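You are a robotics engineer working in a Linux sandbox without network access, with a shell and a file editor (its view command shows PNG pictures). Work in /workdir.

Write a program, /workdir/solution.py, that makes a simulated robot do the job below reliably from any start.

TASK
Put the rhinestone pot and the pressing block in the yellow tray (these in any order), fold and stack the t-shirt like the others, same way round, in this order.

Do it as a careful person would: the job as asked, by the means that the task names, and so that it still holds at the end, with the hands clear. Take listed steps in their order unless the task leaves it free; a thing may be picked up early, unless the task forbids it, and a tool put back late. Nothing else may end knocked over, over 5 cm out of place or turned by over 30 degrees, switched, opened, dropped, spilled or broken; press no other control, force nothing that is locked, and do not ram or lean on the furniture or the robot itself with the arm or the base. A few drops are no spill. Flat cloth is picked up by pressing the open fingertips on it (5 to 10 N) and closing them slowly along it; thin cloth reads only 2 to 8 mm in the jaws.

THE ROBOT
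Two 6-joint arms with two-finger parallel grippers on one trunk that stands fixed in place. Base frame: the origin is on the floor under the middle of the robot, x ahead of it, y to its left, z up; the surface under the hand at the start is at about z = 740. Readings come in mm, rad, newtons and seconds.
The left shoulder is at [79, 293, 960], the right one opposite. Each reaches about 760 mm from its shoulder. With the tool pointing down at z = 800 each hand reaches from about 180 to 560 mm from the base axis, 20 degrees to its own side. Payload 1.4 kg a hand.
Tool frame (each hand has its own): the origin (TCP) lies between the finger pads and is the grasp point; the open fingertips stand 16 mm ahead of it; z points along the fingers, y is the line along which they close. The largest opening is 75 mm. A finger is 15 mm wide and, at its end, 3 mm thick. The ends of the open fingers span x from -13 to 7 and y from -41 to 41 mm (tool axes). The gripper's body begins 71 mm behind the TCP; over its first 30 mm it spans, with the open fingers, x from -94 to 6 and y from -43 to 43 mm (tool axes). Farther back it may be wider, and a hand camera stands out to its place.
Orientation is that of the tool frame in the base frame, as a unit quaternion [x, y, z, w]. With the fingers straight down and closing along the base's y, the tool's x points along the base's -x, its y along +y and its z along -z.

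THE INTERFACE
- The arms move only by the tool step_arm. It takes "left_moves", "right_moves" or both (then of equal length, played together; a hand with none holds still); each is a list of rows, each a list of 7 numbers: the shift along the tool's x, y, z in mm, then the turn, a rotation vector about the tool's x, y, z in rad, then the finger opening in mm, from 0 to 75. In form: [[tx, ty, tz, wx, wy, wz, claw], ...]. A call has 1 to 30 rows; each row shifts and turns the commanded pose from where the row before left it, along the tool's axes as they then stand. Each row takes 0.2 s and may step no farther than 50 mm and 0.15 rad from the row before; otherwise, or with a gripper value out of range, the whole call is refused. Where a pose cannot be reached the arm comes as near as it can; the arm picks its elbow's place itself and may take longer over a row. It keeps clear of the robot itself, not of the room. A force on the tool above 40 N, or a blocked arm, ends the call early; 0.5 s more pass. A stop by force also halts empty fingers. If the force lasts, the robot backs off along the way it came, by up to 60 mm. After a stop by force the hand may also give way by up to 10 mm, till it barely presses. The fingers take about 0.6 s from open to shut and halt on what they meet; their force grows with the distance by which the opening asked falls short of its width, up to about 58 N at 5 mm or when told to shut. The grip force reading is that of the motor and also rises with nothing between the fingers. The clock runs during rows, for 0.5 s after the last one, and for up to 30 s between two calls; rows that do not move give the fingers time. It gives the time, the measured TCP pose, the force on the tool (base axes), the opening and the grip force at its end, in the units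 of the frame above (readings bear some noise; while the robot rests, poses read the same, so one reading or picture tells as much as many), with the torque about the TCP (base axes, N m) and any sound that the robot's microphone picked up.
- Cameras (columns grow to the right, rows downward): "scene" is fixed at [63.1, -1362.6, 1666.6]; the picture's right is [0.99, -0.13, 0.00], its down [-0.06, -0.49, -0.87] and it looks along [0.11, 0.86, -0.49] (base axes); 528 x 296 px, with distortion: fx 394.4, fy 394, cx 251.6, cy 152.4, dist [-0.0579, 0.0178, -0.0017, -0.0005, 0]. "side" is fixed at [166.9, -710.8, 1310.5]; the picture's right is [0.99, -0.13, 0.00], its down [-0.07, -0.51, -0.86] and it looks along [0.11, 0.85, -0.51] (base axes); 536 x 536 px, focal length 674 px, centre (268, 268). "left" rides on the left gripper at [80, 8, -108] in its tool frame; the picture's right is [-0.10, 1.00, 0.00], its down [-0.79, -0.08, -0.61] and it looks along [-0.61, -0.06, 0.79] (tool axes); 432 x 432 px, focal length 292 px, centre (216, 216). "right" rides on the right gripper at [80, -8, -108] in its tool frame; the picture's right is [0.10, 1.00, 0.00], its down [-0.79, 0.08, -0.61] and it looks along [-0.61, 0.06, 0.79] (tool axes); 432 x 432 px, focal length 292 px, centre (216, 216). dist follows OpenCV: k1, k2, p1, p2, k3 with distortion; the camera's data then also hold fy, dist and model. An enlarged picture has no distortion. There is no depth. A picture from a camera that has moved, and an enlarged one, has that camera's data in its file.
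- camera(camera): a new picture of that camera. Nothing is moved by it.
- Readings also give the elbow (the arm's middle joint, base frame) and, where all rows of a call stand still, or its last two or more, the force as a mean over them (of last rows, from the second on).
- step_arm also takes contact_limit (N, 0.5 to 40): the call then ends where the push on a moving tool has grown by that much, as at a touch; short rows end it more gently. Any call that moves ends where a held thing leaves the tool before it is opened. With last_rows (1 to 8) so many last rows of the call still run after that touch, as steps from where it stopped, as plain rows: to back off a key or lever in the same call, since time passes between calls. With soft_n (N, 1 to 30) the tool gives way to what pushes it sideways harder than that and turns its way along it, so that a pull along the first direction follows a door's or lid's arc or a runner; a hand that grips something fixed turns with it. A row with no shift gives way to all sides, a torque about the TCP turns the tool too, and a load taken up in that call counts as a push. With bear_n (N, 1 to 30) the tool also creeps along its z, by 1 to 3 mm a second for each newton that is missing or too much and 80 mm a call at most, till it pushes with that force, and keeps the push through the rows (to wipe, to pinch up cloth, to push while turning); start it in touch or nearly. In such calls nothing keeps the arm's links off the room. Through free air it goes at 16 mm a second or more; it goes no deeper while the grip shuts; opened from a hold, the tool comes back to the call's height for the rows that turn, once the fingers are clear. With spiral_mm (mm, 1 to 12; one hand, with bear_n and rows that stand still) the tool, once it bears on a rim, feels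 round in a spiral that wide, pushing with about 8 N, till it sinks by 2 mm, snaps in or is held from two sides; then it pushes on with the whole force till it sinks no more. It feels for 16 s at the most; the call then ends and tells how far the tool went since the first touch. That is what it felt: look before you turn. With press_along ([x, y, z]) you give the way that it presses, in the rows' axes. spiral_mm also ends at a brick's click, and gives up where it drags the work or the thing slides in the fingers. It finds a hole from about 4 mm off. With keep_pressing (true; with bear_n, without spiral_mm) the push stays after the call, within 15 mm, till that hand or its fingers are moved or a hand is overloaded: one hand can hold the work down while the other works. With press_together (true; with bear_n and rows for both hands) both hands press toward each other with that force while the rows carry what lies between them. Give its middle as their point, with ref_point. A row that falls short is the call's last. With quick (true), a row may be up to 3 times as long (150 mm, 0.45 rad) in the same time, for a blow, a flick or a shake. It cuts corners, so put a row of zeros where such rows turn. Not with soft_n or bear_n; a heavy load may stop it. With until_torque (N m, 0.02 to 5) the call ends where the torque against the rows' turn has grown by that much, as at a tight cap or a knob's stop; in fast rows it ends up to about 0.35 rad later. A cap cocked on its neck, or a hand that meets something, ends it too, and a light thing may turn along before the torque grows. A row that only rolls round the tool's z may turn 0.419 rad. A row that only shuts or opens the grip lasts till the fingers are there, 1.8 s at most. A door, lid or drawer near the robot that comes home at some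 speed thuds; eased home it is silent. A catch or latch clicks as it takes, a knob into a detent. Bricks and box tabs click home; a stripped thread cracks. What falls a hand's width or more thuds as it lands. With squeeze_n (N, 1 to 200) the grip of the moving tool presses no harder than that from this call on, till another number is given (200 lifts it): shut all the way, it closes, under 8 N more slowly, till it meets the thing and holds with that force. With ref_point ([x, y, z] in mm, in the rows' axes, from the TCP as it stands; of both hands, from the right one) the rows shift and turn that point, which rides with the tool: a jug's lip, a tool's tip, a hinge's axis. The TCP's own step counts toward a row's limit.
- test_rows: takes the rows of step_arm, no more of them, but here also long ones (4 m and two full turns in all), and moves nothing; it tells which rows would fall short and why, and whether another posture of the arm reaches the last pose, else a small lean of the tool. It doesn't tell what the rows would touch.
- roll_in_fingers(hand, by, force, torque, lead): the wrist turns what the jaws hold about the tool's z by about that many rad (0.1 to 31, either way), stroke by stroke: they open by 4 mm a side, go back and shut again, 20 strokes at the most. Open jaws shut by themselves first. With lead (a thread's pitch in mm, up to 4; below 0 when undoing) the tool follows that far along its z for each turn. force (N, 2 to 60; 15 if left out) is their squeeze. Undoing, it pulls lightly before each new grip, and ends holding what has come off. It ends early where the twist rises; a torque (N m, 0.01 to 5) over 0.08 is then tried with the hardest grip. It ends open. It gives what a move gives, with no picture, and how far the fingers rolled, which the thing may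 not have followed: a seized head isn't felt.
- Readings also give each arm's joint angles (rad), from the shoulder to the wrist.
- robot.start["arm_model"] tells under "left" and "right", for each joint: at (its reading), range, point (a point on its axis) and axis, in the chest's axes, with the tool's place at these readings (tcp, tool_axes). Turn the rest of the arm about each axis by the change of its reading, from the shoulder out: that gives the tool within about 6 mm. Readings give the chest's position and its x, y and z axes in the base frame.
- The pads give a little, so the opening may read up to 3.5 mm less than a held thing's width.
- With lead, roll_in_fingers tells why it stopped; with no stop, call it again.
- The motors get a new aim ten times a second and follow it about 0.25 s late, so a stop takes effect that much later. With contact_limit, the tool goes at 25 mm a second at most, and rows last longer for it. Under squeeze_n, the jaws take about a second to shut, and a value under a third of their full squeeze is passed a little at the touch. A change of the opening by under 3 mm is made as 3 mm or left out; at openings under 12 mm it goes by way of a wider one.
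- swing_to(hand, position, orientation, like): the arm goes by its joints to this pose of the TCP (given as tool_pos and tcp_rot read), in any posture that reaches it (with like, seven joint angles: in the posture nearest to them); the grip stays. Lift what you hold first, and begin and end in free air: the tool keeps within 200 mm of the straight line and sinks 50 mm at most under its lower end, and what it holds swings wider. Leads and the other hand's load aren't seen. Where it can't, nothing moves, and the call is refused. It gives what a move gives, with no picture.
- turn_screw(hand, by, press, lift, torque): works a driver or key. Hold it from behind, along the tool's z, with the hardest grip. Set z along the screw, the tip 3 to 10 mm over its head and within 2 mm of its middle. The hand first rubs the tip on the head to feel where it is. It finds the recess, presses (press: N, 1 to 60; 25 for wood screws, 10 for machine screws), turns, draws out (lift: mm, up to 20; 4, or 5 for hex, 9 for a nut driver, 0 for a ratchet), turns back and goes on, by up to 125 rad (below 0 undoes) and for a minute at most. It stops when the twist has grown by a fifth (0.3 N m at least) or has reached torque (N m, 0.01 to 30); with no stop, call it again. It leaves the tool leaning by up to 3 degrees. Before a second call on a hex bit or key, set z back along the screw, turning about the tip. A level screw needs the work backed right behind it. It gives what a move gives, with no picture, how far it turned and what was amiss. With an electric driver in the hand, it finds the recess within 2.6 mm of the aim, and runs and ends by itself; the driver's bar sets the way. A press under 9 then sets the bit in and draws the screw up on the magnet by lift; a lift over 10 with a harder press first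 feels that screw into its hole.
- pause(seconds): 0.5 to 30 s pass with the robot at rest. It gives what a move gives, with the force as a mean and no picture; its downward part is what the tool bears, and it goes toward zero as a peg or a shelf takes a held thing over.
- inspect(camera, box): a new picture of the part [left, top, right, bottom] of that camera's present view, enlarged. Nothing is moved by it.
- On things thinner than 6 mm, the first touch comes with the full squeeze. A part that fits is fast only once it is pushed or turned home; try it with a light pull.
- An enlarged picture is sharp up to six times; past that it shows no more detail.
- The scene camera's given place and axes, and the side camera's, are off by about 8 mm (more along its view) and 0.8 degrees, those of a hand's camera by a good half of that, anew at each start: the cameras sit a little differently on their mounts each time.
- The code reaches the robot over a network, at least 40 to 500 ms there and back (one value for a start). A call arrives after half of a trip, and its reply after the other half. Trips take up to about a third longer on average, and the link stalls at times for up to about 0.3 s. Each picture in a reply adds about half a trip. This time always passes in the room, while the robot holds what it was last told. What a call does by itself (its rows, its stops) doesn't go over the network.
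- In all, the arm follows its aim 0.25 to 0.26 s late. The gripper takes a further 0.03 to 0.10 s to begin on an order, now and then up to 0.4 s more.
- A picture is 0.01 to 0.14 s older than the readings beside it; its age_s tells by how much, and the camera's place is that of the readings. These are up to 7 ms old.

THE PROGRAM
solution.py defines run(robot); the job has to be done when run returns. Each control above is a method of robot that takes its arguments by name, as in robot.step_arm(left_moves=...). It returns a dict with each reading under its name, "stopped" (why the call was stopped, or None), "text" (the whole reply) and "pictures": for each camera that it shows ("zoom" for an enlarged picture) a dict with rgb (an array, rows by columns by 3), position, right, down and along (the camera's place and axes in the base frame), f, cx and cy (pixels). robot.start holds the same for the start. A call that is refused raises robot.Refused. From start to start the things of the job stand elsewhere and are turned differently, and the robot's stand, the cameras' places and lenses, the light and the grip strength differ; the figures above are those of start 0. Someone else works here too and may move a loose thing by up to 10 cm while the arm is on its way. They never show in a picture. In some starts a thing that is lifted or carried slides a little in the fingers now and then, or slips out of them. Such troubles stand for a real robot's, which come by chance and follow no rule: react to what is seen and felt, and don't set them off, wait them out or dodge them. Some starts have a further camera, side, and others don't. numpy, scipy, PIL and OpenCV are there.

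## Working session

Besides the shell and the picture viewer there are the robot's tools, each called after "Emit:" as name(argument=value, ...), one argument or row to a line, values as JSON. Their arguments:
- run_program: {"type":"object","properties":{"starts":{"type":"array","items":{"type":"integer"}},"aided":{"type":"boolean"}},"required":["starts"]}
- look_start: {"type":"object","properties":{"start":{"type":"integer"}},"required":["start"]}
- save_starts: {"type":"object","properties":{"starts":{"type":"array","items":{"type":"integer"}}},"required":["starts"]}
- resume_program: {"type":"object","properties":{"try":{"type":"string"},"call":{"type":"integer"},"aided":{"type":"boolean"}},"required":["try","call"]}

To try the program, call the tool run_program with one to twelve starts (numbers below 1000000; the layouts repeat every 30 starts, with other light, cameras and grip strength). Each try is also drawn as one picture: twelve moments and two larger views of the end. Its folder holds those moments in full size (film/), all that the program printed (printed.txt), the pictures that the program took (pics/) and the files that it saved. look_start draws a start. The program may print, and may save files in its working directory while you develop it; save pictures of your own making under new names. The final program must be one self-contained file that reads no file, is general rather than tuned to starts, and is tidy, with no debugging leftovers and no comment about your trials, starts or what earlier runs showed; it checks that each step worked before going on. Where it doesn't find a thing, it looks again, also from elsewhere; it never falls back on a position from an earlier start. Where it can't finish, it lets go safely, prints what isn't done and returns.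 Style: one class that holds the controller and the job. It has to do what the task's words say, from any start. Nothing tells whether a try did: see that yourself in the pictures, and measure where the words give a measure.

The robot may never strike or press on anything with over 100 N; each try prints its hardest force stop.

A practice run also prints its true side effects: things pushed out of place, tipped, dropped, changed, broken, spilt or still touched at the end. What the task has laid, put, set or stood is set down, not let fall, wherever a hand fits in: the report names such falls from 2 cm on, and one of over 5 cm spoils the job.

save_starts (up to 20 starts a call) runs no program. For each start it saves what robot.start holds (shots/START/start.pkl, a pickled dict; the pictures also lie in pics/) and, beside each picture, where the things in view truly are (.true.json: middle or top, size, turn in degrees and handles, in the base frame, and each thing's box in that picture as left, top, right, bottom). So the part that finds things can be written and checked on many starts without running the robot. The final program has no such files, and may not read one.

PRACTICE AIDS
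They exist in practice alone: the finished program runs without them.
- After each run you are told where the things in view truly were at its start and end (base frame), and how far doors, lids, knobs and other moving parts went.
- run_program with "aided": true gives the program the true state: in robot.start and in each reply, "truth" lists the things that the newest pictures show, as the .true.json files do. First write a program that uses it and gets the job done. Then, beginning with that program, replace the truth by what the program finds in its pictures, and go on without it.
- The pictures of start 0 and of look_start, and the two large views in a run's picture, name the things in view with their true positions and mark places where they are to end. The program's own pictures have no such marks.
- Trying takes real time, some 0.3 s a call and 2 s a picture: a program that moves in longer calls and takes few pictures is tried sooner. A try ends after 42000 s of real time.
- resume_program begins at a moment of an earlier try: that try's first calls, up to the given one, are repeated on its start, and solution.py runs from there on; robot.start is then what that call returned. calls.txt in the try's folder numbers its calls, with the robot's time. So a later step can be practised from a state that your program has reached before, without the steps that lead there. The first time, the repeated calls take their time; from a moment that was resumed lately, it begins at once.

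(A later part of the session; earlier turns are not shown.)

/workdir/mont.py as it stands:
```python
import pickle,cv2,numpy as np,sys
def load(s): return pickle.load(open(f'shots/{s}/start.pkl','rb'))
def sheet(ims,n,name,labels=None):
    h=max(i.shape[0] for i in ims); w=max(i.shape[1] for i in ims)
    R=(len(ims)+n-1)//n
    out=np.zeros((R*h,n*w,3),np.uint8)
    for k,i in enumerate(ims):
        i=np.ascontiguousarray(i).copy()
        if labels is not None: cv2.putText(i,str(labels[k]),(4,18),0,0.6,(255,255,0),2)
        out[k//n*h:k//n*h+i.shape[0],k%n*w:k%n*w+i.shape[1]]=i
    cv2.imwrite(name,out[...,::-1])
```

```bash
cd /workdir && ls && cat core.py
```

```text
cal.pkl
cal.py
cal2.py
chk.py
col.pkl
core.py
core_v1.py
dev.py
fitcol.py
fitcol2.py
kin.py
kp.py
lay.py
m0.png
m15.png
mont.py
o1.py
o2.py
off.py
pics
runs
sh.py
shots
solution.py
start0
t.py
t_fold1.py
tips.py
tops.py
v.png
vis.py
import cv2
import numpy as np
from numpy import radians as rad
from scipy.optimize import least_squares
from scipy.spatial import cKDTree
from scipy.spatial.transform import Rotation

HANDS = ("left", "right")
SIDE = {"left": 1, "right": -1}
OTHER = {"left": "right", "right": "left"}
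JOINTS = [0, 1, 3, 4, 5, 6]
UP = np.array([0.0, 0.0, 1.0])
TABLE = 740.0
TIP = np.array([-3.0, 0.0, 16.0])
LAG = np.array([0.004, 0.014, 0.014, 0.010, 0.012, 0.011])
STIFFNESS = np.array([80.0, 80.0, 80.0, 10.0, 10.0, 10.0])
FINGERTIPS = np.array([[4.5, -39.3, 16.0], [4.5, 39.3, 16.0]])
# Spheres that cover an arm: link (upper arm, forearm, wrist, tool), centre and radius; the last two are the fingers.
HULL = np.array([(0, 200, 0, 0, 45), (0, 275, 0, 0, 65), (1, 58, -45, 0, 65), (1, 145, -25, 0, 38), (1, 200, -11, 0, 40),
                 (1, 245, 0, 0, 51), (2, 31, 3, 0, 45), (2, 95, -22, 0, 38), (3, -45, 0, -154, 35), (3, -45, 0, -110, 33),
                 (3, -80, -42, -64, 18), (3, -80, 42, -64, 18), (3, -8, -50, -66, 18), (3, -8, 50, -66, 18),
                 (3, 20, 0, -118, 14), (3, 55, 0, -118, 14), (3, 90, 0, -118, 20), (3, -30, 0, -35, 24), (3, -3, 0, 0, 20)])
HALF_SHIRT = np.array([(0, 167), (262, 167), (247, 206), (337, 262), (347, 257), (382, 198),
                       (409, 142), (440, 66), (452, 54), (441, 35), (436, 15)], float)
SHIRT = np.vstack([HALF_SHIRT, HALF_SHIRT[::-1] * [1, -1]])


def rot(vector):
    return cv2.Rodrigues(np.asarray(vector, float))[0]


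def rotvec(matrix):
    return Rotation.from_matrix(matrix).as_rotvec()


def norm(vector):
    return float(np.linalg.norm(vector))


def heading(angle):
    return np.array([np.cos(angle), np.sin(angle), 0.0])


def wrap(angle, period=2 * np.pi):
    return (angle + period / 2) % period - period / 2


def tool(yaw=0.0, tilt=0.0, roll=0.0):
    """Fingers down and rolled, then leant by tilt so that they point toward the bearing yaw."""
    return rot(yaw * UP) @ rot([0, -tilt, 0]) @ rot(roll * UP) @ np.diag([-1.0, 1.0, -1.0])


def blend(a, b, share):
    return a @ rot(rotvec(a.T @ b) * share)


def placed(points, pose):
    """Plane points given in the frame pose = (x, y, angle), in the base frame."""
    return np.asarray(points, float) @ rot(pose[2] * UP)[:2, :2].T + pose[:2]


def local(points, pose):
    return (np.asarray(points, float)[..., :2] - pose[:2]) @ rot(pose[2] * UP)[:2, :2]


def block_gap(block, points):
    """Distances of points from a block (pose, half sizes, top), and the ways in which they grow."""
    pose, half, top = block
    flat = local(points, pose)
    beyond = np.c_[np.abs(flat) - half, points[:, 2] - top]
    away = np.where(beyond.max(1, keepdims=True) > 0, np.maximum(beyond, 0), beyond == beyond.max(1, keepdims=True))
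    away /= np.linalg.norm(away, axis=1)[:, None]
    return (away * beyond).sum(1), (away * np.c_[np.sign(flat), np.ones(len(flat))]) @ rot(pose[2] * UP).T


def outline_points(polygon):
    """Points a millimetre apart along a clockwise polygon, with their outward normals."""
    points, normals = [], []
    for a, b in zip(polygon, np.roll(polygon, -1, 0)):
        n = int(norm(b - a)) + 1
        points.append(a + (b - a) * ((np.arange(n) + 0.5) / n)[:, None])
        normals.append(np.tile([a[1] - b[1], b[0] - a[0]], (n, 1)) / norm(b - a))
    return np.vstack(points), np.vstack(normals)


def project(view, points):
    q = (points - view["position"]) @ view["axes"]
    depth = np.where(q[..., 2:] > 1, q[..., 2:], np.nan)
    return view["centre"] + view["f"] * q[..., :2] / depth


def ground(view, pixels, z):
    rays = np.c_[(pixels - view["centre"]) / view["f"], np.ones(len(pixels))] @ view["axes"].T
    return view["position"] + rays * ((z - view["position"][2]) / np.minimum(rays[:, 2], -1e-3))[:, None]


def tealness(rgb):
    return (rgb[..., 1] - rgb[..., 0]) / (rgb[..., 1] + rgb[..., 0] + 12)


class Core:
    def __init__(self, robot):
        self.robot = robot
        self.now = robot.start
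        self.model, self.error, self.aim, self.joints, self.drag, self.width, self.hidden = ({} for _ in range(7))
        self.blocks = dict(stand=(np.zeros(3), (158, 450), 880), table=(np.zeros(3), (2000, 2000), TABLE))
        for hand in HANDS:
            self.load_model(hand, robot.start["arm_model"][hand])
            self.blocks[hand] = np.r_[self.model[hand]["points"][0, :2], 0], (58, 50), 970
            self.error[hand] = np.zeros(12)
            self.width[hand] = min(75.0, self.now[hand + "_width"])
            self.resync(hand)

    # ---- kinematics

    def load_model(self, hand, model):
        chest = np.array(self.now["chest position"])
        axes = np.array(model["axis"])[JOINTS]
        limits = np.array(model["range"])[JOINTS] + [0.05, -0.05]
        limits[2, 0] = 0.4
        self.model[hand] = dict(
            at=np.array(model["at"])[JOINTS], limits=limits, points=np.array(model["point"])[JOINTS] + chest,
            axes=axes / np.linalg.norm(axes, axis=1)[:, None], tcp=np.array(model["tcp"]) + chest,
            tool=Rotation.from_matrix(np.array(model["tool_axes"]).T).as_matrix())

    def forward(self, hand, q):
        """TCP, tool axes, joint places and joint axes at the angles q."""
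        m = self.model[hand]
        turn, shift, points, axes = np.eye(3), np.zeros(3), [], []
        for point, axis, angle in zip(m["points"], m["axes"], q - m["at"]):
            points.append(turn @ point + shift)
            axes.append(turn @ axis)
            turn = turn @ rot(axis * angle)
            shift = points[-1] - turn @ point
        return turn @ m["tcp"] + shift, turn @ m["tool"], np.array(points), np.array(axes)

    def fingertips(self, hand, q):
        """Where the middle between the fingertips truly is at the readings q, and the tool's axes."""
        p, axes = self.forward(hand, q + self.error[hand][:6])[:2]
        return p + axes @ TIP, axes

    def read_joints(self, hand):
        return np.array(self.now[hand + "_joint angles"])[JOINTS]

    def pose(self, hand):
        return self.fingertips(hand, self.read_joints(hand))

    def goal(self, hand):
        return self.fingertips(hand, self.joints[hand])

    def force(self, hand):
        return np.array(self.now.get(hand + "_mean force", self.now[hand + "_ft_force"]))

    def arrange(self, wishes, seeds=None, firm=1.0, turning=25.0, level=0.0):
        """Joints that put the fingertips at the wished places, clear of everything, with the tool
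        turned as nearly as wished; and by how many mm that fails."""
        q = {**self.joints, **(seeds or {})}
        link, radius = HULL[:, 0].astype(int), HULL[:, 4]
        moved = np.arange(6) <= np.array([1, 2, 3, 5])[link][:, None]
        low, high = np.vstack([self.model[hand]["limits"] for hand in HANDS]).T
        free = np.repeat([hand in wishes for hand in HANDS], 6)
        x = np.clip(np.r_[q["left"], q["right"]], low, high)
        for _ in range(80):
            rows, wants, centres, rates, fault = [], [], [], [], 0.0
            for n, hand in enumerate(HANDS):
                p, axes, points, spins = self.forward(hand, x[6 * n:6 * n + 6] + self.error[hand][:6])
                own = np.eye(12)[6 * n:6 * n + 6]
                along = points[2:5] - points[1:4]
                along /= np.linalg.norm(along, axis=1)[:, None]
                frames = np.r_[np.stack([along, np.cross(spins[1:4], along), spins[1:4]], -1), [axes]]
                centre = np.einsum("kij,kj->ki", frames[link], HULL[:, 1:4]) + np.r_[points[1:4], [p]][link]
                rate = np.einsum("kji,jm->kim", np.cross(spins, centre[:, None] - points) * moved[..., None], own)
                centres.append(centre)
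                rates.append(rate)
                if hand not in wishes:
                    continue
                tip = p + axes @ TIP
                miss = wishes[hand][0] - tip
                rows += [firm * np.cross(spins, tip - points).T @ own, turning * spins.T @ own,
                         level * np.cross(spins, axes[:, 1]).T[2:] @ own]
                wants += [firm * miss, turning * rotvec(wishes[hand][1] @ axes.T), [-level * axes[2, 1]]]
                fault = max(fault, firm * norm(miss))
                for name, block in self.blocks.items():
                    gap, away = block_gap(block, centre)
                    lack = np.where(np.arange(len(gap)) < len(gap) - 2 * (name != "stand"), radius + 12 - gap, 0)
                    rows.append(np.einsum("ki,kim->km", away, rate)[lack > 0])
                    wants.append(lack[lack > 0])
                    fault = max(fault, lack.max())
            apart = centres[0][:, None] - centres[1]
            distance = np.linalg.norm(apart, axis=-1)
            lack = radius[:, None] + radius + 22 - distance
            i, j = np.nonzero(lack > 0)
            rows.append(np.einsum("ki,kim->km", apart[i, j] / distance[i, j, None], rates[0][i] - rates[1][j]))
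            wants.append(lack[i, j])
            jac, want = np.vstack(rows), np.concatenate(wants)
            fault = max(fault, lack.max())
            slope = jac.T @ want
            jac = jac * (free & ~((x <= low) & (slope < 0)) & ~((x >= high) & (slope > 0)))
            step = np.linalg.solve(jac.T @ jac + 400 * np.eye(12), jac.T @ want)
            x, before = np.clip(x + step * 0.12 / max(0.12, np.abs(step).max()), low, high), x
            if norm(x - before) < 4e-4:
                break
        return {hand: x[6 * n:6 * n + 6] for n, hand in enumerate(HANDS) if hand in wishes}, fault

    def home(self, hands):
        return {hand: self.model[hand]["at"] for hand in hands}

    # ---- moving

    def resync(self, hand):
        self.joints[hand] = self.read_joints(hand)
        self.aim[hand] = self.forward(hand, self.joints[hand])[:2]
        self.drag[hand] = np.zeros(6)

    def anchor(self, hand):
        """After a move that was cut short, make the commanded pose a known one again."""
        self.resync(hand)
        try:
            self.now = self.robot.swing_to(hand=hand, position=list(self.now[hand + "_tool_pos"]),
                                           orientation=list(self.now[hand + "_tcp_rot"]),
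                                           like=list(self.now[hand + "_joint angles"]))
        except self.robot.Refused as e:
            self.say('   REFUSED', e)

    def send(self, tracks, **options):
        """Play (joints, opening, push) samples, with joint friction and give fed forward."""
        poses = {}
        for hand, track in tracks.items():
            poses[hand] = [(*self.aim[hand], self.width[hand])]
            for q, width, push in track:
                self.drag[hand] = np.clip(self.drag[hand] + (q - self.joints[hand]) / 0.006, -1, 1)
                self.joints[hand] = q
                p, axes, points, spins = self.forward(hand, q)
                torque = np.cross(spins, p + axes @ TIP - points) @ (-push * UP) / 1000
                aim = q + LAG * self.drag[hand] + torque / STIFFNESS
                limits = self.model[hand]["limits"] + [-0.04, 0.04]
                poses[hand].append((*self.forward(hand, np.clip(aim, *limits.T))[:2], width))
            self.aim[hand], self.width[hand] = poses[hand][-1][:2], poses[hand][-1][2]
        rows = {hand: [] for hand in tracks}
        for i in range(len(next(iter(tracks.values())))):
            legs = {hand: (path[i], path[i + 1]) for hand, path in poses.items()}
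            parts = 1 + int(max(max(norm(b[0] - a[0]) / 49, norm(rotvec(a[1].T @ b[1])) / 0.147)
                                for a, b in legs.values()))
            for hand, (a, b) in legs.items():
                turn = rotvec(a[1].T @ b[1]) / parts
                for k in range(parts):
                    shift = (a[1] @ rot(turn * k)).T @ (b[0] - a[0]) / parts
                    rows[hand].append([float(x) for x in (*shift, *turn, np.clip(b[2], 0, 75))])
        for first in range(0, len(next(iter(rows.values()))), 30):
            self.now = self.robot.step_arm(**{hand + "_moves": rows[hand][first:first + 30] for hand in rows}, **options)
            if self.now["stopped"] or "short" in self.now["text"]:
                self.trouble = self.now["text"]
                for hand in rows:
                    self.anchor(hand)
                return False
        return True

    def follow(self, paths, firm=1.0, turning=25.0, **options):
        """Run along (fingertip place, axes, opening, push) samples, one per row."""
        tracks, q = {hand: [] for hand in paths}, None
        for samples in zip(*paths.values()):
            wishes = dict(zip(paths, samples))
            q, fault = self.arrange(wishes, q, firm, turning)
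            if fault > 5: self.say('   FAULT', round(fault), [w[0].round() for w in wishes.values()])
            for hand, wish in wishes.items():
                tracks[hand].append((q[hand], *wish[2:]))
        return self.send(tracks, **options)

    def line(self, targets, step=30.0, rows=1, rest=0, push=(0.0, 0.0), **options):
        """Straight lines to (fingertip place, axes, opening); None keeps a part as it is."""
        ends = {}
        for hand, target in targets.items():
            start = (*self.goal(hand), self.width[hand])
            end = [a if b is None else b for a, b in zip(start, target)]
            ends[hand] = start, end
            rows = max(rows, int(norm(end[0] - start[0]) / step) + 1, int(norm(rotvec(start[1].T @ end[1])) / 0.11) + 1)
        shares = np.r_[np.arange(1, rows + 1) / rows, np.ones(rest)]
        return self.follow({
            hand: [(a[0] + (b[0] - a[0]) * t, blend(a[1], b[1], t), a[2] + (b[2] - a[2]) * t,
                    push[0] + (push[1] - push[0]) * t) for t in shares] for hand, (a, b) in ends.items()}, **options)

    def travel(self, targets, rest=2, **options):
        """Move through free air by the joints, giving way where the arms would come too close."""
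        wishes = {hand: (np.array(p, float), axes) for hand, (p, axes, _) in targets.items()}
        ends, fault = self.arrange(wishes, self.home(wishes))
        if fault > 5: self.say('   FAULT goal', round(fault), [w[0].round() for w in wishes.values()])
        rows = 1 + int(max(max(np.abs(q - self.joints[hand]).max() / 0.12, norm(wishes[hand][0] - self.goal(hand)[0]) / 42)
                           for hand, q in ends.items()))
        tracks, q = {hand: [] for hand in ends}, None
        for t in np.r_[np.arange(1, rows + 1) / rows, np.ones(rest)]:
            between = {hand: self.joints[hand] + (end - self.joints[hand]) * t for hand, end in ends.items()}
            q, fault = self.arrange({hand: self.fingertips(hand, between[hand]) for hand in ends}, q or between, 0.15)
            if fault > 10: self.say('   FAULT way', round(fault))
            for hand, (_, _, width) in targets.items():
                tracks[hand].append((q[hand] if t < 1 else ends[hand], self.width[hand] if width is None else width, 0.0))
        return self.send(tracks, **options)

    # ---- seeing

    def look(self, hand):
        return self.view(hand, self.robot.camera(camera=hand)["pictures"][hand])

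    def view(self, hand, picture):
        """A hand camera's picture with the camera's place in the tool frame, as it is read."""
        p = np.array(self.now[hand + "_tool_pos"])
        axes = Rotation.from_quat(self.now[hand + "_tcp_rot"]).as_matrix()
        view = dict(hand=hand, q=self.read_joints(hand), f=picture["f"],
                    rgb=cv2.GaussianBlur(picture["rgb"].astype(np.float32), (0, 0), 0.8),
                    centre=np.array([picture["cx"], picture["cy"]]) - 0.5,
                    mount=axes.T @ (picture["position"] - p),
                    mount_axes=axes.T @ np.array([picture[k] for k in ("right", "down", "along")]).T)
        return self.locate(view, self.error[hand])

    def mounted(self, view, error):
        return dict(view, position=view["mount"] + view["mount_axes"] @ error[6:9],
                    axes=view["mount_axes"] @ rot(error[9:]))

    def locate(self, view, error):
        p, axes = self.forward(view["hand"], view["q"] + error[:6])[:2]
        view = self.mounted(view, error)
        return dict(view, position=p + axes @ view["position"], axes=axes @ view["axes"])

    def find_fingers(self, views):
        """The pixels that the open gripper hides in every view, and its two fingertips."""
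        score = np.max([np.maximum(v["rgb"].max(-1) / (0.62 * np.percentile(v["rgb"][..., 1], 90)),
                                   tealness(v["rgb"]) / 0.1) for v in views], 0)
        mask = cv2.morphologyEx((score < 1).astype(np.uint8), cv2.MORPH_OPEN, np.ones((2, 2)))
        mask[:150] = 0
        labels = cv2.connectedComponents(mask)[1]
        tips = []
        for left, right in ((90, 216), (216, 340)):
            count = np.bincount(labels[260:300, left:right].ravel())
            count[0] = 0
            ys, xs = np.nonzero(labels[:300, left:right] == count.argmax())
            tips.append((xs[ys < ys.min() + 4].mean() + left, ys.min()))
        return cv2.dilate(mask, np.ones((7, 7))) > 0, np.array(tips)

    def cloth_edges(self, view):
        """Pixels where cloth ends against the table, and pixels just outside them."""
        rgb = view["rgb"]
        mask = cv2.morphologyEx((tealness(rgb) > 0.09).astype(np.uint8), cv2.MORPH_OPEN, np.ones((3, 3)))
        found = [np.zeros((0, 4))]
        for contour in cv2.findContours(mask, cv2.RETR_EXTERNAL, cv2.CHAIN_APPROX_NONE)[0]:
            if len(contour) > 60:
                c = contour[:, 0].astype(float)
                along = np.roll(c, -3, 0) - np.roll(c, 3, 0)
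                out = along[:, ::-1] * [-1, 1] / (np.linalg.norm(along, axis=1)[:, None] + 1e-9)
                probe = np.round(c + 5 * out).astype(int)
                inside = (probe >= 0).all(1) & (probe < mask.shape[::-1]).all(1)
                c, out, (x, y) = c[inside], out[inside], probe[inside].T
                free = ~self.hidden[view["hand"]][y, x] & (rgb[y, x, 0] > 0.7 * np.median(rgb[..., 1][mask > 0]))
                found.append(np.c_[c + 0.6 * out, c + 2 * out][free])
        return np.split(np.vstack(found), 2, axis=1)

    def cloth_map(self, views, z, cell):
        """Top view of the table: +1 where the views show cloth, -1 where they don't, 0 where unseen."""
        xs, ys = np.arange(100, 900, cell), np.arange(-800, 600, cell)
        grid = np.stack([*np.meshgrid(xs, ys, indexing="ij"), np.full((len(xs), len(ys)), z)], -1)
        total, count = 0, 0
        for view in views:
            vote = np.where(tealness(view["rgb"]) > 0.1, 1, -1) * ~self.hidden[view["hand"]]
            pixels = np.nan_to_num(project(view, grid), nan=-9).astype(np.float32)
            vote = cv2.remap(vote.astype(np.float32), pixels, None, cv2.INTER_NEAREST)
            total, count = total + vote, count + np.abs(vote)
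        return (total / np.maximum(count, 1)).astype(np.float32), np.array([xs[0], ys[0]])

    def match(self, views, polygon, angles, z=TABLE + 3, near=None, radius=1e4, cell=5.0):
        """The pose at which the polygon best covers the cloth seen, and how well (1 at best)."""
        seen, corner = self.cloth_map(views, z, cell)
        middle = (polygon.min(0) + polygon.max(0)) / 2
        half = int(np.linalg.norm(polygon - middle, axis=1).max() / cell) + 8
        best = (-np.inf, None)
        for angle in angles:
            shape = np.zeros((2 * half + 1,) * 2, np.uint8)
            corners = placed(polygon - middle, np.array([0, 0, angle])) / cell + half
            cv2.fillPoly(shape, [np.round(corners[:, ::-1] * 16).astype(np.int32)], 1, shift=4)
            kernel = 2.0 * shape - cv2.dilate(shape, np.ones((9, 9)))
            score = cv2.filter2D(seen, -1, kernel.astype(np.float32), borderType=cv2.BORDER_CONSTANT)
            score /= np.abs(kernel).sum()
            places = np.stack(np.indices(score.shape), -1) * cell + corner
            if near is not None:
                score[np.linalg.norm(places - near, axis=-1) > radius] = -1
            at = np.unravel_index(score.argmax(), score.shape)
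            if score[at] > best[0]:
                best = score[at], np.r_[placed(-middle, np.r_[places[at], angle]), angle]
        return best[1], float(best[0])

    def calibrate(self, views, tips, shirt):
        """Fit joint offsets, camera mounts and the shirt's pose to its outline in all views."""
        points, normals = outline_points(SHIRT)
        tree = cKDTree(np.c_[points, 30 * normals])
        edges = [[e[::max(1, len(e) // 90)] for e in self.cloth_edges(v)] for v in views]
        spread = np.r_[rad([0.7, 0.8, 1.2, 2.5, 2.0, 3.0]), 3, 3, 8, rad([0.5, 0.5, 0.5])]
        spread = np.r_[spread, spread, 60, 60, 0.15]

        def unpack(x):
            x = x * spread
            errors = dict(left=x[:12], right=x[12:24])
            return errors, shirt + x[24:], [self.locate(v, errors[v["hand"]]) for v in views]

        def pair(x, gate):
            _, pose, located = unpack(x)
            pairs = []
            for view, (edge, outside) in zip(located, edges):
                a, b = (local(ground(view, e, TABLE + 3), pose) for e in (edge, outside))
                distance, index = tree.query(np.c_[a, 30 * (b - a) / np.linalg.norm(b - a, axis=1)[:, None]])
                pairs.append((edge[distance < gate], index[distance < gate]))
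            return pairs

        def misfit(x, pairs):
            errors, pose, located = unpack(x)
            gaps = []
            for view, (edge, index) in zip(located, pairs):
                seen = ground(view, edge, TABLE + 3)
                gap = ((local(seen, pose) - points[index]) * normals[index]).sum(1)
                gaps.append(gap * view["f"] / np.linalg.norm(seen - view["position"], axis=1))
            return np.concatenate(gaps), errors

        def residual(x, pairs, scale):
            gaps, errors = misfit(x, pairs)
            parts = [x, np.sign(gaps) * np.sqrt(np.log1p((gaps / scale) ** 2)) * 0.6]
            for hand in tips:
                view = self.mounted(next(v for v in views if v["hand"] == hand), errors[hand])
                parts.append((project(view, FINGERTIPS) - tips[hand]).ravel() / 1.2)
            return np.concatenate(parts)

        x = np.zeros(27)
        for gate, scale in ((70, 15), (50, 10), (35, 6), (25, 3), (18, 2), (15, 1.5)):
            pairs = pair(x, gate)
            x = least_squares(residual, x, args=(pairs, scale), max_nfev=5).x
        self.error, pose, _ = unpack(x)
        return pose, float(np.median(np.abs(misfit(x, pairs)[0])))

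    def viewpoint(self, hand, target, yaw, height=1130.0):
        """A pose from which the hand's camera has the table point target ahead of the fingers."""
        for z in np.arange(height, 940, -20.0):
            for tilt in rad([0, 8, 16, 24]):
                axes = tool(yaw, tilt)
                sight = axes @ [-0.36, 0, 0.93]
                p = np.r_[target, TABLE] + sight * (z - TABLE) / sight[2] - axes @ ([80, 0, -108] - TIP)
                if p[0] > 215 and self.arrange({hand: (p, axes)}, self.home([hand]), turning=200)[1] < 1:
                    return p, axes, 75.0
        return None

    def parked(self, hand):
        return np.array([260.0, 400.0 * SIDE[hand] - 50, 945.0]), tool(), 75.0

    def survey(self):
        views = [self.view(hand, self.robot.start["pictures"][hand]) for hand in HANDS]
        self.travel({"left": ([300, 200, 985], tool(rad(-25)), 75), "right": ([300, -300, 985], tool(rad(15)), 75)})
        views += [self.look(hand) for hand in HANDS]
        for hand in HANDS:
            self.hidden[hand] = self.find_fingers([v for v in views if v["hand"] == hand])[0]
        shirt, score = self.match(views, SHIRT, rad(np.arange(-30, 31, 5)))
        self.say('coarse', shirt.round(2), score)
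        for hand in HANDS:
            s = SIDE[hand]
            self.travel({OTHER[hand]: self.parked(OTHER[hand])}, rest=0)
            for spot, yaw, height in (((250, 170), 15, 1130), ((150, 120), -75, 1050), ((330, 60), -35, 1100), ((290, 190), -20, 980)):
                pose = self.viewpoint(hand, placed(np.array(spot) * [1, s], shirt), rad(yaw * s), height)
                if pose is not None:
                    self.travel({hand: pose})
                    views.append(self.look(hand))
                else: self.say('no view', hand, spot)
        tips = {}
        for hand in HANDS:
            self.hidden[hand], tips[hand] = self.find_fingers([v for v in views if v["hand"] == hand])
        self.shirt, fit = self.calibrate(views, tips, shirt)
        self.say('shirt', self.shirt.round(3), 'fit', round(fit, 2))
        self.views = [self.locate(v, self.error[v["hand"]]) for v in views]
```

```bash
cd /workdir && cat dev.py t.py tops.py; ls runs | tail -30
```

```text
import time,pickle,os,re
def ypr(R):
    z=R[:,2]; return np.degrees([np.arctan2(-R[0,1],R[1,1]),np.arctan2(z[0],-z[2]),np.arctan2(z[1],-z[2])]).round().astype(int)
class DevMixin:
    def __init__(s,robot):
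        s.t0=time.time(); s.f=open('log.txt','w'); s.n=0; s.truth=robot.start.get('truth',[]); s.calls=0
        super().__init__(robot)
    def say(s,*a): print(*a,file=s.f,flush=True)
    def send(s,tracks,**k):
        import inspect
        names=[f.function for f in inspect.stack()[1:6] if f.function not in('follow','line','travel','send','run','<module>')]
        goal={h:s.fingertips(h,t[-1][0]) for h,t in tracks.items()}; s.trouble=None
        ok=super().send(tracks,**k)
        extra=[l for l in (s.trouble or s.now['text']).split('\n') if not l.startswith(('left_','right_','chest','clock','left joints','right joints'))]
        if extra: s.say('   TEXT',str(extra).replace('out of reach, approached as far as the arm can',''))
        for h in tracks:
            p,R=s.pose(h)
            s.say(f"[{time.time()-s.t0:.0f}s c{s.now['clock']}] {names[0] if names else ''} {h[0]} p{p.round(0)} err{(p-goal[h][0]).round(0)} ypr{ypr(R)} F{s.force(h).round(1)} w{s.now[h+'_width']} g{s.now[h+'_finger_force']} {s.now['stopped'] or ''}".replace('. ',' ').replace('.]',']'))
        return ok
    def look(s,hand):
        r=s.robot.camera(camera=hand); s.truth=r.get('truth',s.truth); s.n+=1
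        v=s.view(hand,r['pictures'][hand])
        pickle.dump(dict(v,rgb=r['pictures'][hand]['rgb'],truth=s.truth,now={k:x for k,x in s.now.items() if k not in('pictures','text','arm_model')}),open(f'v{s.n:02d}_{hand}.pkl','wb'))
        s.dump()
        return v
    def dump(s):
        pickle.dump({k:v for k,v in s.__dict__.items() if k in ('model','error','hidden','shirt','pile','packet','blocks','joints','aim','drag','width')},open('state.pkl','wb'))
    def thing(s,name):
        for x in s.truth:
            if x['name']==name and 'centre' in x: return x
    def shot(s,tag,cam=None,at=None,r=330):
        for c in ([cam] if cam else ['side']):
            pic=s.robot.start['pictures'].get(c) or s.robot.start['pictures']['scene']
            P=np.r_[at if at is not None else placed([230,0],s.shirt),780]
            q=(P-pic['position'])@np.array([pic['right'],pic['down'],pic['along']]).T
            u=np.array([pic['cx'],pic['cy']])+pic['f']*q[:2]/q[2]; k=pic['f']*r/q[2]; H,W=pic['rgb'].shape[:2]
            box=[int(max(0,u[0]-k)),int(max(0,u[1]-k)),int(min(W,u[0]+k)),int(min(H,u[1]+k))]
            try: rep=s.robot.inspect(camera=c,box=box)
            except Exception as e: s.say('shot',e); return
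            s.truth=rep.get('truth',s.truth); s.n+=1
            cv2.imwrite(f's{s.n:02d}_{tag}.png',rep['pictures']['zoom']['rgb'][...,::-1])
            t=s.thing('teal t-shirt')
            if t: s.say('  TRUTH',tag,t['centre'],[[int(v) for v in c] for c in t['own_corners']],t.get('neck'),'top',t['top_z'],'open',t['lies_open'])
    def top(s,tag,hand='right',spot=None,yaw=None):
        s.travel({OTHER[hand]:s.parked(OTHER[hand])},rest=0)
        spot=placed([215,0],s.shirt) if spot is None else np.array(spot,float)
        b=spot-[60,300*SIDE[hand]]
        pose=s.viewpoint(hand,spot,np.arctan2(b[1],b[0])*0.5 if yaw is None else yaw)
        s.travel({hand:pose}); v=s.look(hand); s.save_top(tag,v,spot); s.logtruth(tag); return v
    def save_top(s,tag,v,spot,z=745,r=300):
        X,Y=np.meshgrid(spot[0]+np.arange(r,-r,-1.),spot[1]+np.arange(r,-r,-1.),indexing='ij')
        px=np.nan_to_num(project(v,np.stack([X,Y,X*0+z],-1)),nan=-9).astype(np.float32)
        im=cv2.remap(v['rgb'],px,None,cv2.INTER_CUBIC).clip(0,255).astype(np.uint8)
        for k in range(-250,251,50):
            for j in range(-250,251,50): cv2.circle(im,(r+k,r+j),1,(255,0,0),-1)
        s.n+=1; cv2.imwrite(f't{s.n:02d}_{tag}.png',im[...,::-1])
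    def logtruth(s,tag):
        t=s.thing('teal t-shirt')
        if t: s.say('  TRUTH',tag,t['centre'],[[int(v) for v in c] for c in t['own_corners']],t.get('neck'),'top',t['top_z'],'open',t['lies_open'])
START=int(re.search(r'start(\d+)',os.getcwd()).group(1)) if 'start' in os.getcwd() else 0
class X(DevMixin,Core):
    def boundary(s,views,z):
        found=[]
        for view in views:
            a,b=(ground(view,e,z)[:,:2] for e in s.cloth_edges(view))
            found.append(np.c_[a,(b-a)/np.linalg.norm(b-a,axis=1)[:,None]])
        return np.vstack(found)
    def align(s,edge,points,normals,pose):
        tree=cKDTree(np.c_[points,30*normals])
        for gate in (45,35,25,18,14,12):
            distance,index=tree.query(np.c_[local(edge,pose),30*local(edge[:,2:],pose*[0,0,1])])
            seen,index=edge[distance<gate],index[distance<gate]
            pose=least_squares(lambda x:((local(seen,x)-points[index])*normals[index]).sum(1),pose,loss='cauchy',f_scale=gate/6,x_scale=[1,1,0.005]).x
        return pose
    def border(s,edge,pose,axis,sign,near,span,gate=45):
        p,n=local(edge,pose),local(edge[:,2:],pose*[0,0,1])
        t=(p[:,1-axis]-span[0])/(span[1]-span[0])
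        use=(sign*n[:,axis]>0.7)&(t>0)&(t<1)&(np.abs(p[:,axis]-near)<gate)
        if use.sum()<25: return np.array([near,near],float)
        t,v=t[use],p[use,axis]
        return least_squares(lambda x:x[0]*(1-t)+x[1]*t-v,[np.median(v)]*2,loss='soft_l1',f_scale=3).x
    def scan(s,tag,spots):
        views=[]
        for hand,spot in spots:
            b=spot-[60,300*SIDE[hand]]
            s.travel({OTHER[hand]:s.parked(OTHER[hand])},rest=0)
            s.travel({hand:s.viewpoint(hand,spot,np.arctan2(b[1],b[0])*0.5)}); views.append(s.look(hand))
        s.save_mosaic(tag,views,np.mean([p for _,p in spots],0)); s.logtruth(tag); return views
    def save_mosaic(s,tag,views,spot,z=748,r=300):
        X,Y=np.meshgrid(spot[0]+np.arange(r,-r,-1.),spot[1]+np.arange(r,-r,-1.),indexing='ij'); tot=0;cnt=1e-9
        for v in views:
            px=np.nan_to_num(project(v,np.stack([X,Y,X*0+z],-1)),nan=-9).astype(np.float32)
            w=cv2.distanceTransform(np.pad(~s.hidden[v['hand']],1).astype(np.uint8),cv2.DIST_L2,3)[1:-1,1:-1]**4
            w=cv2.remap(w,px,None,cv2.INTER_LINEAR)[...,None]; tot=tot+w*cv2.remap(v['rgb'],px,None,cv2.INTER_CUBIC); cnt=cnt+w
        im=(tot/cnt).clip(0,255).astype(np.uint8)
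        for k in range(-250,251,50):
            for j in range(-250,251,50): cv2.circle(im,(r+k,r+j),1,(255,0,0),-1)
        s.n+=1; cv2.imwrite(f't{s.n:02d}_{tag}.png',im[...,::-1])
    def pinch(s,grips,opening,level=300,push=5,height=0):
        q,fault=s.arrange({h:(np.r_[p,TABLE+3],a) for h,(p,a) in grips.items()},s.home(grips),level=level)
        R={h:s.fingertips(h,q[h])[1] for h in q}
        at={h:np.r_[grips[h][0],TABLE+height+10*abs(R[h][2,0])] for h in q}
        s.travel({h:(at[h]+60*UP,R[h],opening) for h in at},rest=0)
        s.line({h:(at[h]+12*UP,R[h],None) for h in at},step=20,rest=1)
        s.line({h:(at[h]+2*UP,R[h],None) for h in at},rows=3,rest=2,push=(0,push))
        before={h:s.pose(h) for h in at}
        s.line({h:(None,None,0.0) for h in at},rows=3,push=(push,push))
        return before
    def side(s,sd,line,goal_y):
        own='left' if sd>0 else 'right'; oth=OTHER[own]; opening=40
        held={own:np.array([325,222*sd]),oth:np.array([max(35,262-s.shirt[0]),137*sd])}
        before=s.pinch({h:(placed(m+[0,sd*opening/2],s.shirt),tool(s.shirt[2],rad(25 if h==own else 0))) for h,m in held.items()},opening)
        now={h:s.pose(h)[0] for h in held}; R0={h:s.goal(h)[1] for h in held}
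        mat={h:local(p-sd*a[:,1]*opening/2,s.shirt) for h,(p,a) in before.items()}
        s.say('  mat',{h:mat[h].round() for h in mat},'now',{h:local(now[h],s.shirt).round() for h in held})
        shift=np.mean([now[h][:2]-placed(mat[h],s.shirt) for h in held],0)
        s.shirt=s.shirt+np.r_[shift,0]
        drag=max(0,sd*(goal_y-s.shirt[1])); out=heading(s.shirt[2]+sd*np.pi/2)
        def spot(h,v,z): return np.r_[placed([mat[h][0],sd*v],s.shirt),TABLE+4+z]
        v={h:sd*mat[h][1] for h in held}; f={h:np.interp(mat[h][0],[0,430],line) for h in held}; r={h:v[h]-f[h] for h in held}
        if drag>10:
            lift={h:0.6*v[h] for h in held}
            s.line({h:(spot(h,v[h]-0.6*lift[h],lift[h]),R0[h],None) for h in held})
            s.shirt=s.shirt+np.r_[out[:2]*drag,0]
            s.line({h:(spot(h,v[h]-0.36*lift[h],lift[h]),R0[h],None) for h in held},step=20,rest=1)
            s.shot('drag'); s.say('  want',s.shirt.round(2))
            first=rad(80)
        else: first=rad(30)
        def at(h,th): return spot(h,f[h]+r[h]*np.cos(th),0.8*r[h]*np.sin(th)+9*th/np.pi)
        s.line({h:(at(h,first),R0[h],None) for h in held},rows=2)
        R1={own:R0[own],oth:rot(heading(s.shirt[2])*sd*rad(30))@R0[oth]}
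        ts=np.r_[np.linspace(0,1,11)[1:],1]
        s.follow({h:[(at(h,first+(np.pi-first)*t),blend(R0[h],R1[h],min(1,1.3*t)),0.0,0.0) for t in ts] for h in held})
        s.line({h:(None,None,30.0) for h in held})
        s.line({h:(s.goal(h)[0]+45*UP-45*s.goal(h)[1][:,2],None,None) for h in held},step=25)
        s.travel({h:s.parked(h) for h in held},rest=0)
    def halve(s,V):
        opening=40; th=s.shirt[2]; ahead=heading(th)
        grips={h:(placed([opening/2-7,SIDE[h]*V['v']],s.shirt),tool(th-SIDE[h]*np.pi/2,rad(30))) for h in HANDS}
        before=s.pinch(grips,opening); s.shot('hem')
        u={h:local(before[h][0],s.shirt)[0]+opening/2 for h in HANDS}; R0={h:s.goal(h)[1] for h in HANDS}
        s.say('  mat',u,'now',{h:local(s.pose(h)[0],s.shirt).round() for h in HANDS})
        def spot(h,a,z): return np.r_[placed([a,SIDE[h]*V['v']],s.shirt),TABLE+4+z]
        s.line({h:(spot(h,u[h]+10,70),R0[h],None) for h in HANDS})
        s.shirt=s.shirt+np.r_[ahead[:2]*(150-s.shirt[0]),0]
        s.line({h:(spot(h,u[h]+80,170),R0[h],None) for h in HANDS},step=20,rest=1)
        s.shot('pull'); s.say('  want',s.shirt.round(2))
        s.line({h:(spot(h,250,165),R0[h],None) for h in HANDS})
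        s.line({h:(spot(h,345,105),R0[h],None) for h in HANDS})
        s.line({h:(spot(h,440-u[h],22),R0[h],None) for h in HANDS},step=25,rest=1); s.shot('half')
        s.line({h:(None,None,30.0) for h in HANDS})
        s.line({h:(s.goal(h)[0]+30*UP+15*ahead-40*s.goal(h)[1][:,2],None,None) for h in HANDS},step=25)
        s.travel({h:s.parked(h) for h in HANDS},rest=0)
    def stack(s,V):
        h='right'; th=s.packet[2]; ahead=heading(th); opening=V['open']
        def lean(yaw,tilt,roll): return tool(yaw,rad(tilt),rad(roll))
        R0=lean(th,V['lean'],90)
        s.pinch({h:(placed([opening/2*np.cos(rad(V['lean']))-8,0],s.packet),R0)},opening,level=0,height=0)
        s.shot('edge',at=s.packet[:2],r=200)
        p=s.goal(h)[0]
        s.line({h:(p+50*UP+15*ahead,None,None)})
        s.line({h:(p+255*UP+40*ahead,lean(th,15,90),None)}); s.shot('hang',at=s.packet[:2])
        psi=s.pile[2]
        mid=np.r_[400,-300,1035]
        a=s.goal(h)[0]; n=28
        s.follow({h:[(a+(mid-a)*min(1,2*t),lean(th+(psi-th)*t,15+10*t,90-180*t),0.0,0.0) for t in np.arange(1,n+1)/n]})
        def spot(a,z): return np.r_[placed([a,0],s.pile),782+z]
        s.line({h:(spot(100,255),lean(psi,45,-90),None)},rest=2); s.shot('over',at=s.pile[:2])
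        s.line({h:(spot(100,205),lean(psi,45,-90),None)},step=20)
        s.line({h:(spot(-20,100),lean(psi,40,-90),None)},step=20); s.shot('lay',at=s.pile[:2])
        s.line({h:(spot(-95,18),lean(psi,35,-90),None)},step=20,rest=2); s.shot('laid',at=s.pile[:2])
        s.line({h:(None,None,40.0)})
        s.line({h:(s.goal(h)[0]-50*s.goal(h)[1][:,2]-15*heading(psi),None,None)},step=20)
        s.line({h:(s.goal(h)[0]+70*UP,None,None)})
def variant():
    k=START%30
    return dict(v=(65,72)[k%2],open=(45,60)[k//2%2],lean=(10,25)[k//4%2])
def run(robot):
    d=X(robot); V=variant(); d.say(os.getcwd(),V)
    d.survey(); d.dump(); d.logtruth('start')
    d.scan('pile',[('right',placed([200,-390],d.shirt))])
    t=max([x for x in d.truth if x['name'].startswith('folded')],key=lambda x:x['centre'][2])
    d.pile=np.r_[t['centre'][:2],rad(t['yaw']+90)]; d.say('pile',d.pile)
    d.travel({h:d.parked(h) for h in HANDS},rest=0)
    d.side(1,[96,96],-22)
    edge=d.boundary(d.scan('one',[('left',placed([140,-30],d.shirt)),('right',placed([350,-60],d.shirt))]),TABLE+4)
    P,N=outline_points(SHIRT); keep=P[:,1]<70
    d.say('expected',d.shirt.round(2)); d.shirt=d.align(edge,P[keep],N[keep],d.shirt)
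    left=d.border(edge,d.shirt,1,1,95,(0,430)); d.say('seen',d.shirt.round(2),'left',left.round())
    d.travel({h:d.parked(h) for h in HANDS},rest=0)
    d.side(-1,96-0.5*(left-94.5),100)
    edge=d.boundary(d.scan('two',[('left',placed([140,0],d.shirt)),('right',placed([350,0],d.shirt))]),TABLE+5)
    left,right=(d.border(edge,d.shirt,1,k,95*k,(0,430)) for k in (1,-1)); hem=d.border(edge,d.shirt,0,-1,0,(-80,80))
    d.say('left',left.round(),'right',right.round(),'hem',hem.round())
    c=(left+right)/2; d.shirt=np.r_[placed([hem.mean(),c[0]],d.shirt),d.shirt[2]+(c[1]-c[0])/430]; d.say('strip',d.shirt.round(2))
    d.travel({h:d.parked(h) for h in HANDS},rest=0)
    d.halve(V)
    edge=d.boundary(d.scan('three',[('right',placed([340,0],d.shirt))]),TABLE+10)
    left,right=(d.border(edge,d.shirt,1,k,95*k,(230,430)) for k in (1,-1)); fold=d.border(edge,d.shirt,0,-1,223,(-80,80),70); far=d.border(edge,d.shirt,0,1,445,(-80,80),70)
    d.say('left',left.round(),'right',right.round(),'fold',fold.round(),'far',far.round())
    d.packet=np.r_[placed([fold.mean(),(left[0]+right[0])/2],d.shirt),d.shirt[2]-(fold[1]-fold[0])/160]; d.say('packet',d.packet.round(2)); d.dump()
    d.stack(V)
    d.scan('end',[('right',d.pile[:2])])
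import sys,glob,cv2,os
from mont import sheet
# usage: tops.py RUN NCOLS SCALE pattern [starts...]
run=int(sys.argv[1]); n=int(sys.argv[2]); sc=float(sys.argv[3]); pats=sys.argv[4].split(','); starts=sys.argv[5:]
ds=[d for d in sorted(glob.glob(f'runs/{run:03d}_*'),key=lambda d:int(d.split('start')[1].split('_')[0])) if not starts or d.split('start')[1] in starts]
fs=[f for d in ds for p in pats for f in sorted(glob.glob(f'{d}/{p}.png'))]
ims=[cv2.resize(cv2.imread(f)[...,::-1],None,fx=sc,fy=sc,interpolation=cv2.INTER_AREA if sc<1 else cv2.INTER_CUBIC) for f in fs]
sheet(ims,n,'v.png',[f.split('start')[1][:-4] for f in fs]); print(len(fs))
007_start7
008_start0
008_start10
008_start12
008_start20
008_start21
008_start3
008_start5
008_start6
008_start7
008_start9
009_start6
010_start11
010_start12
010_start15
010_start2
010_start6
010_start7
011_start0
011_start1
011_start10
011_start13
011_start16
011_start19
011_start25
011_start26
011_start3
011_start4
011_start6
011_start7
```

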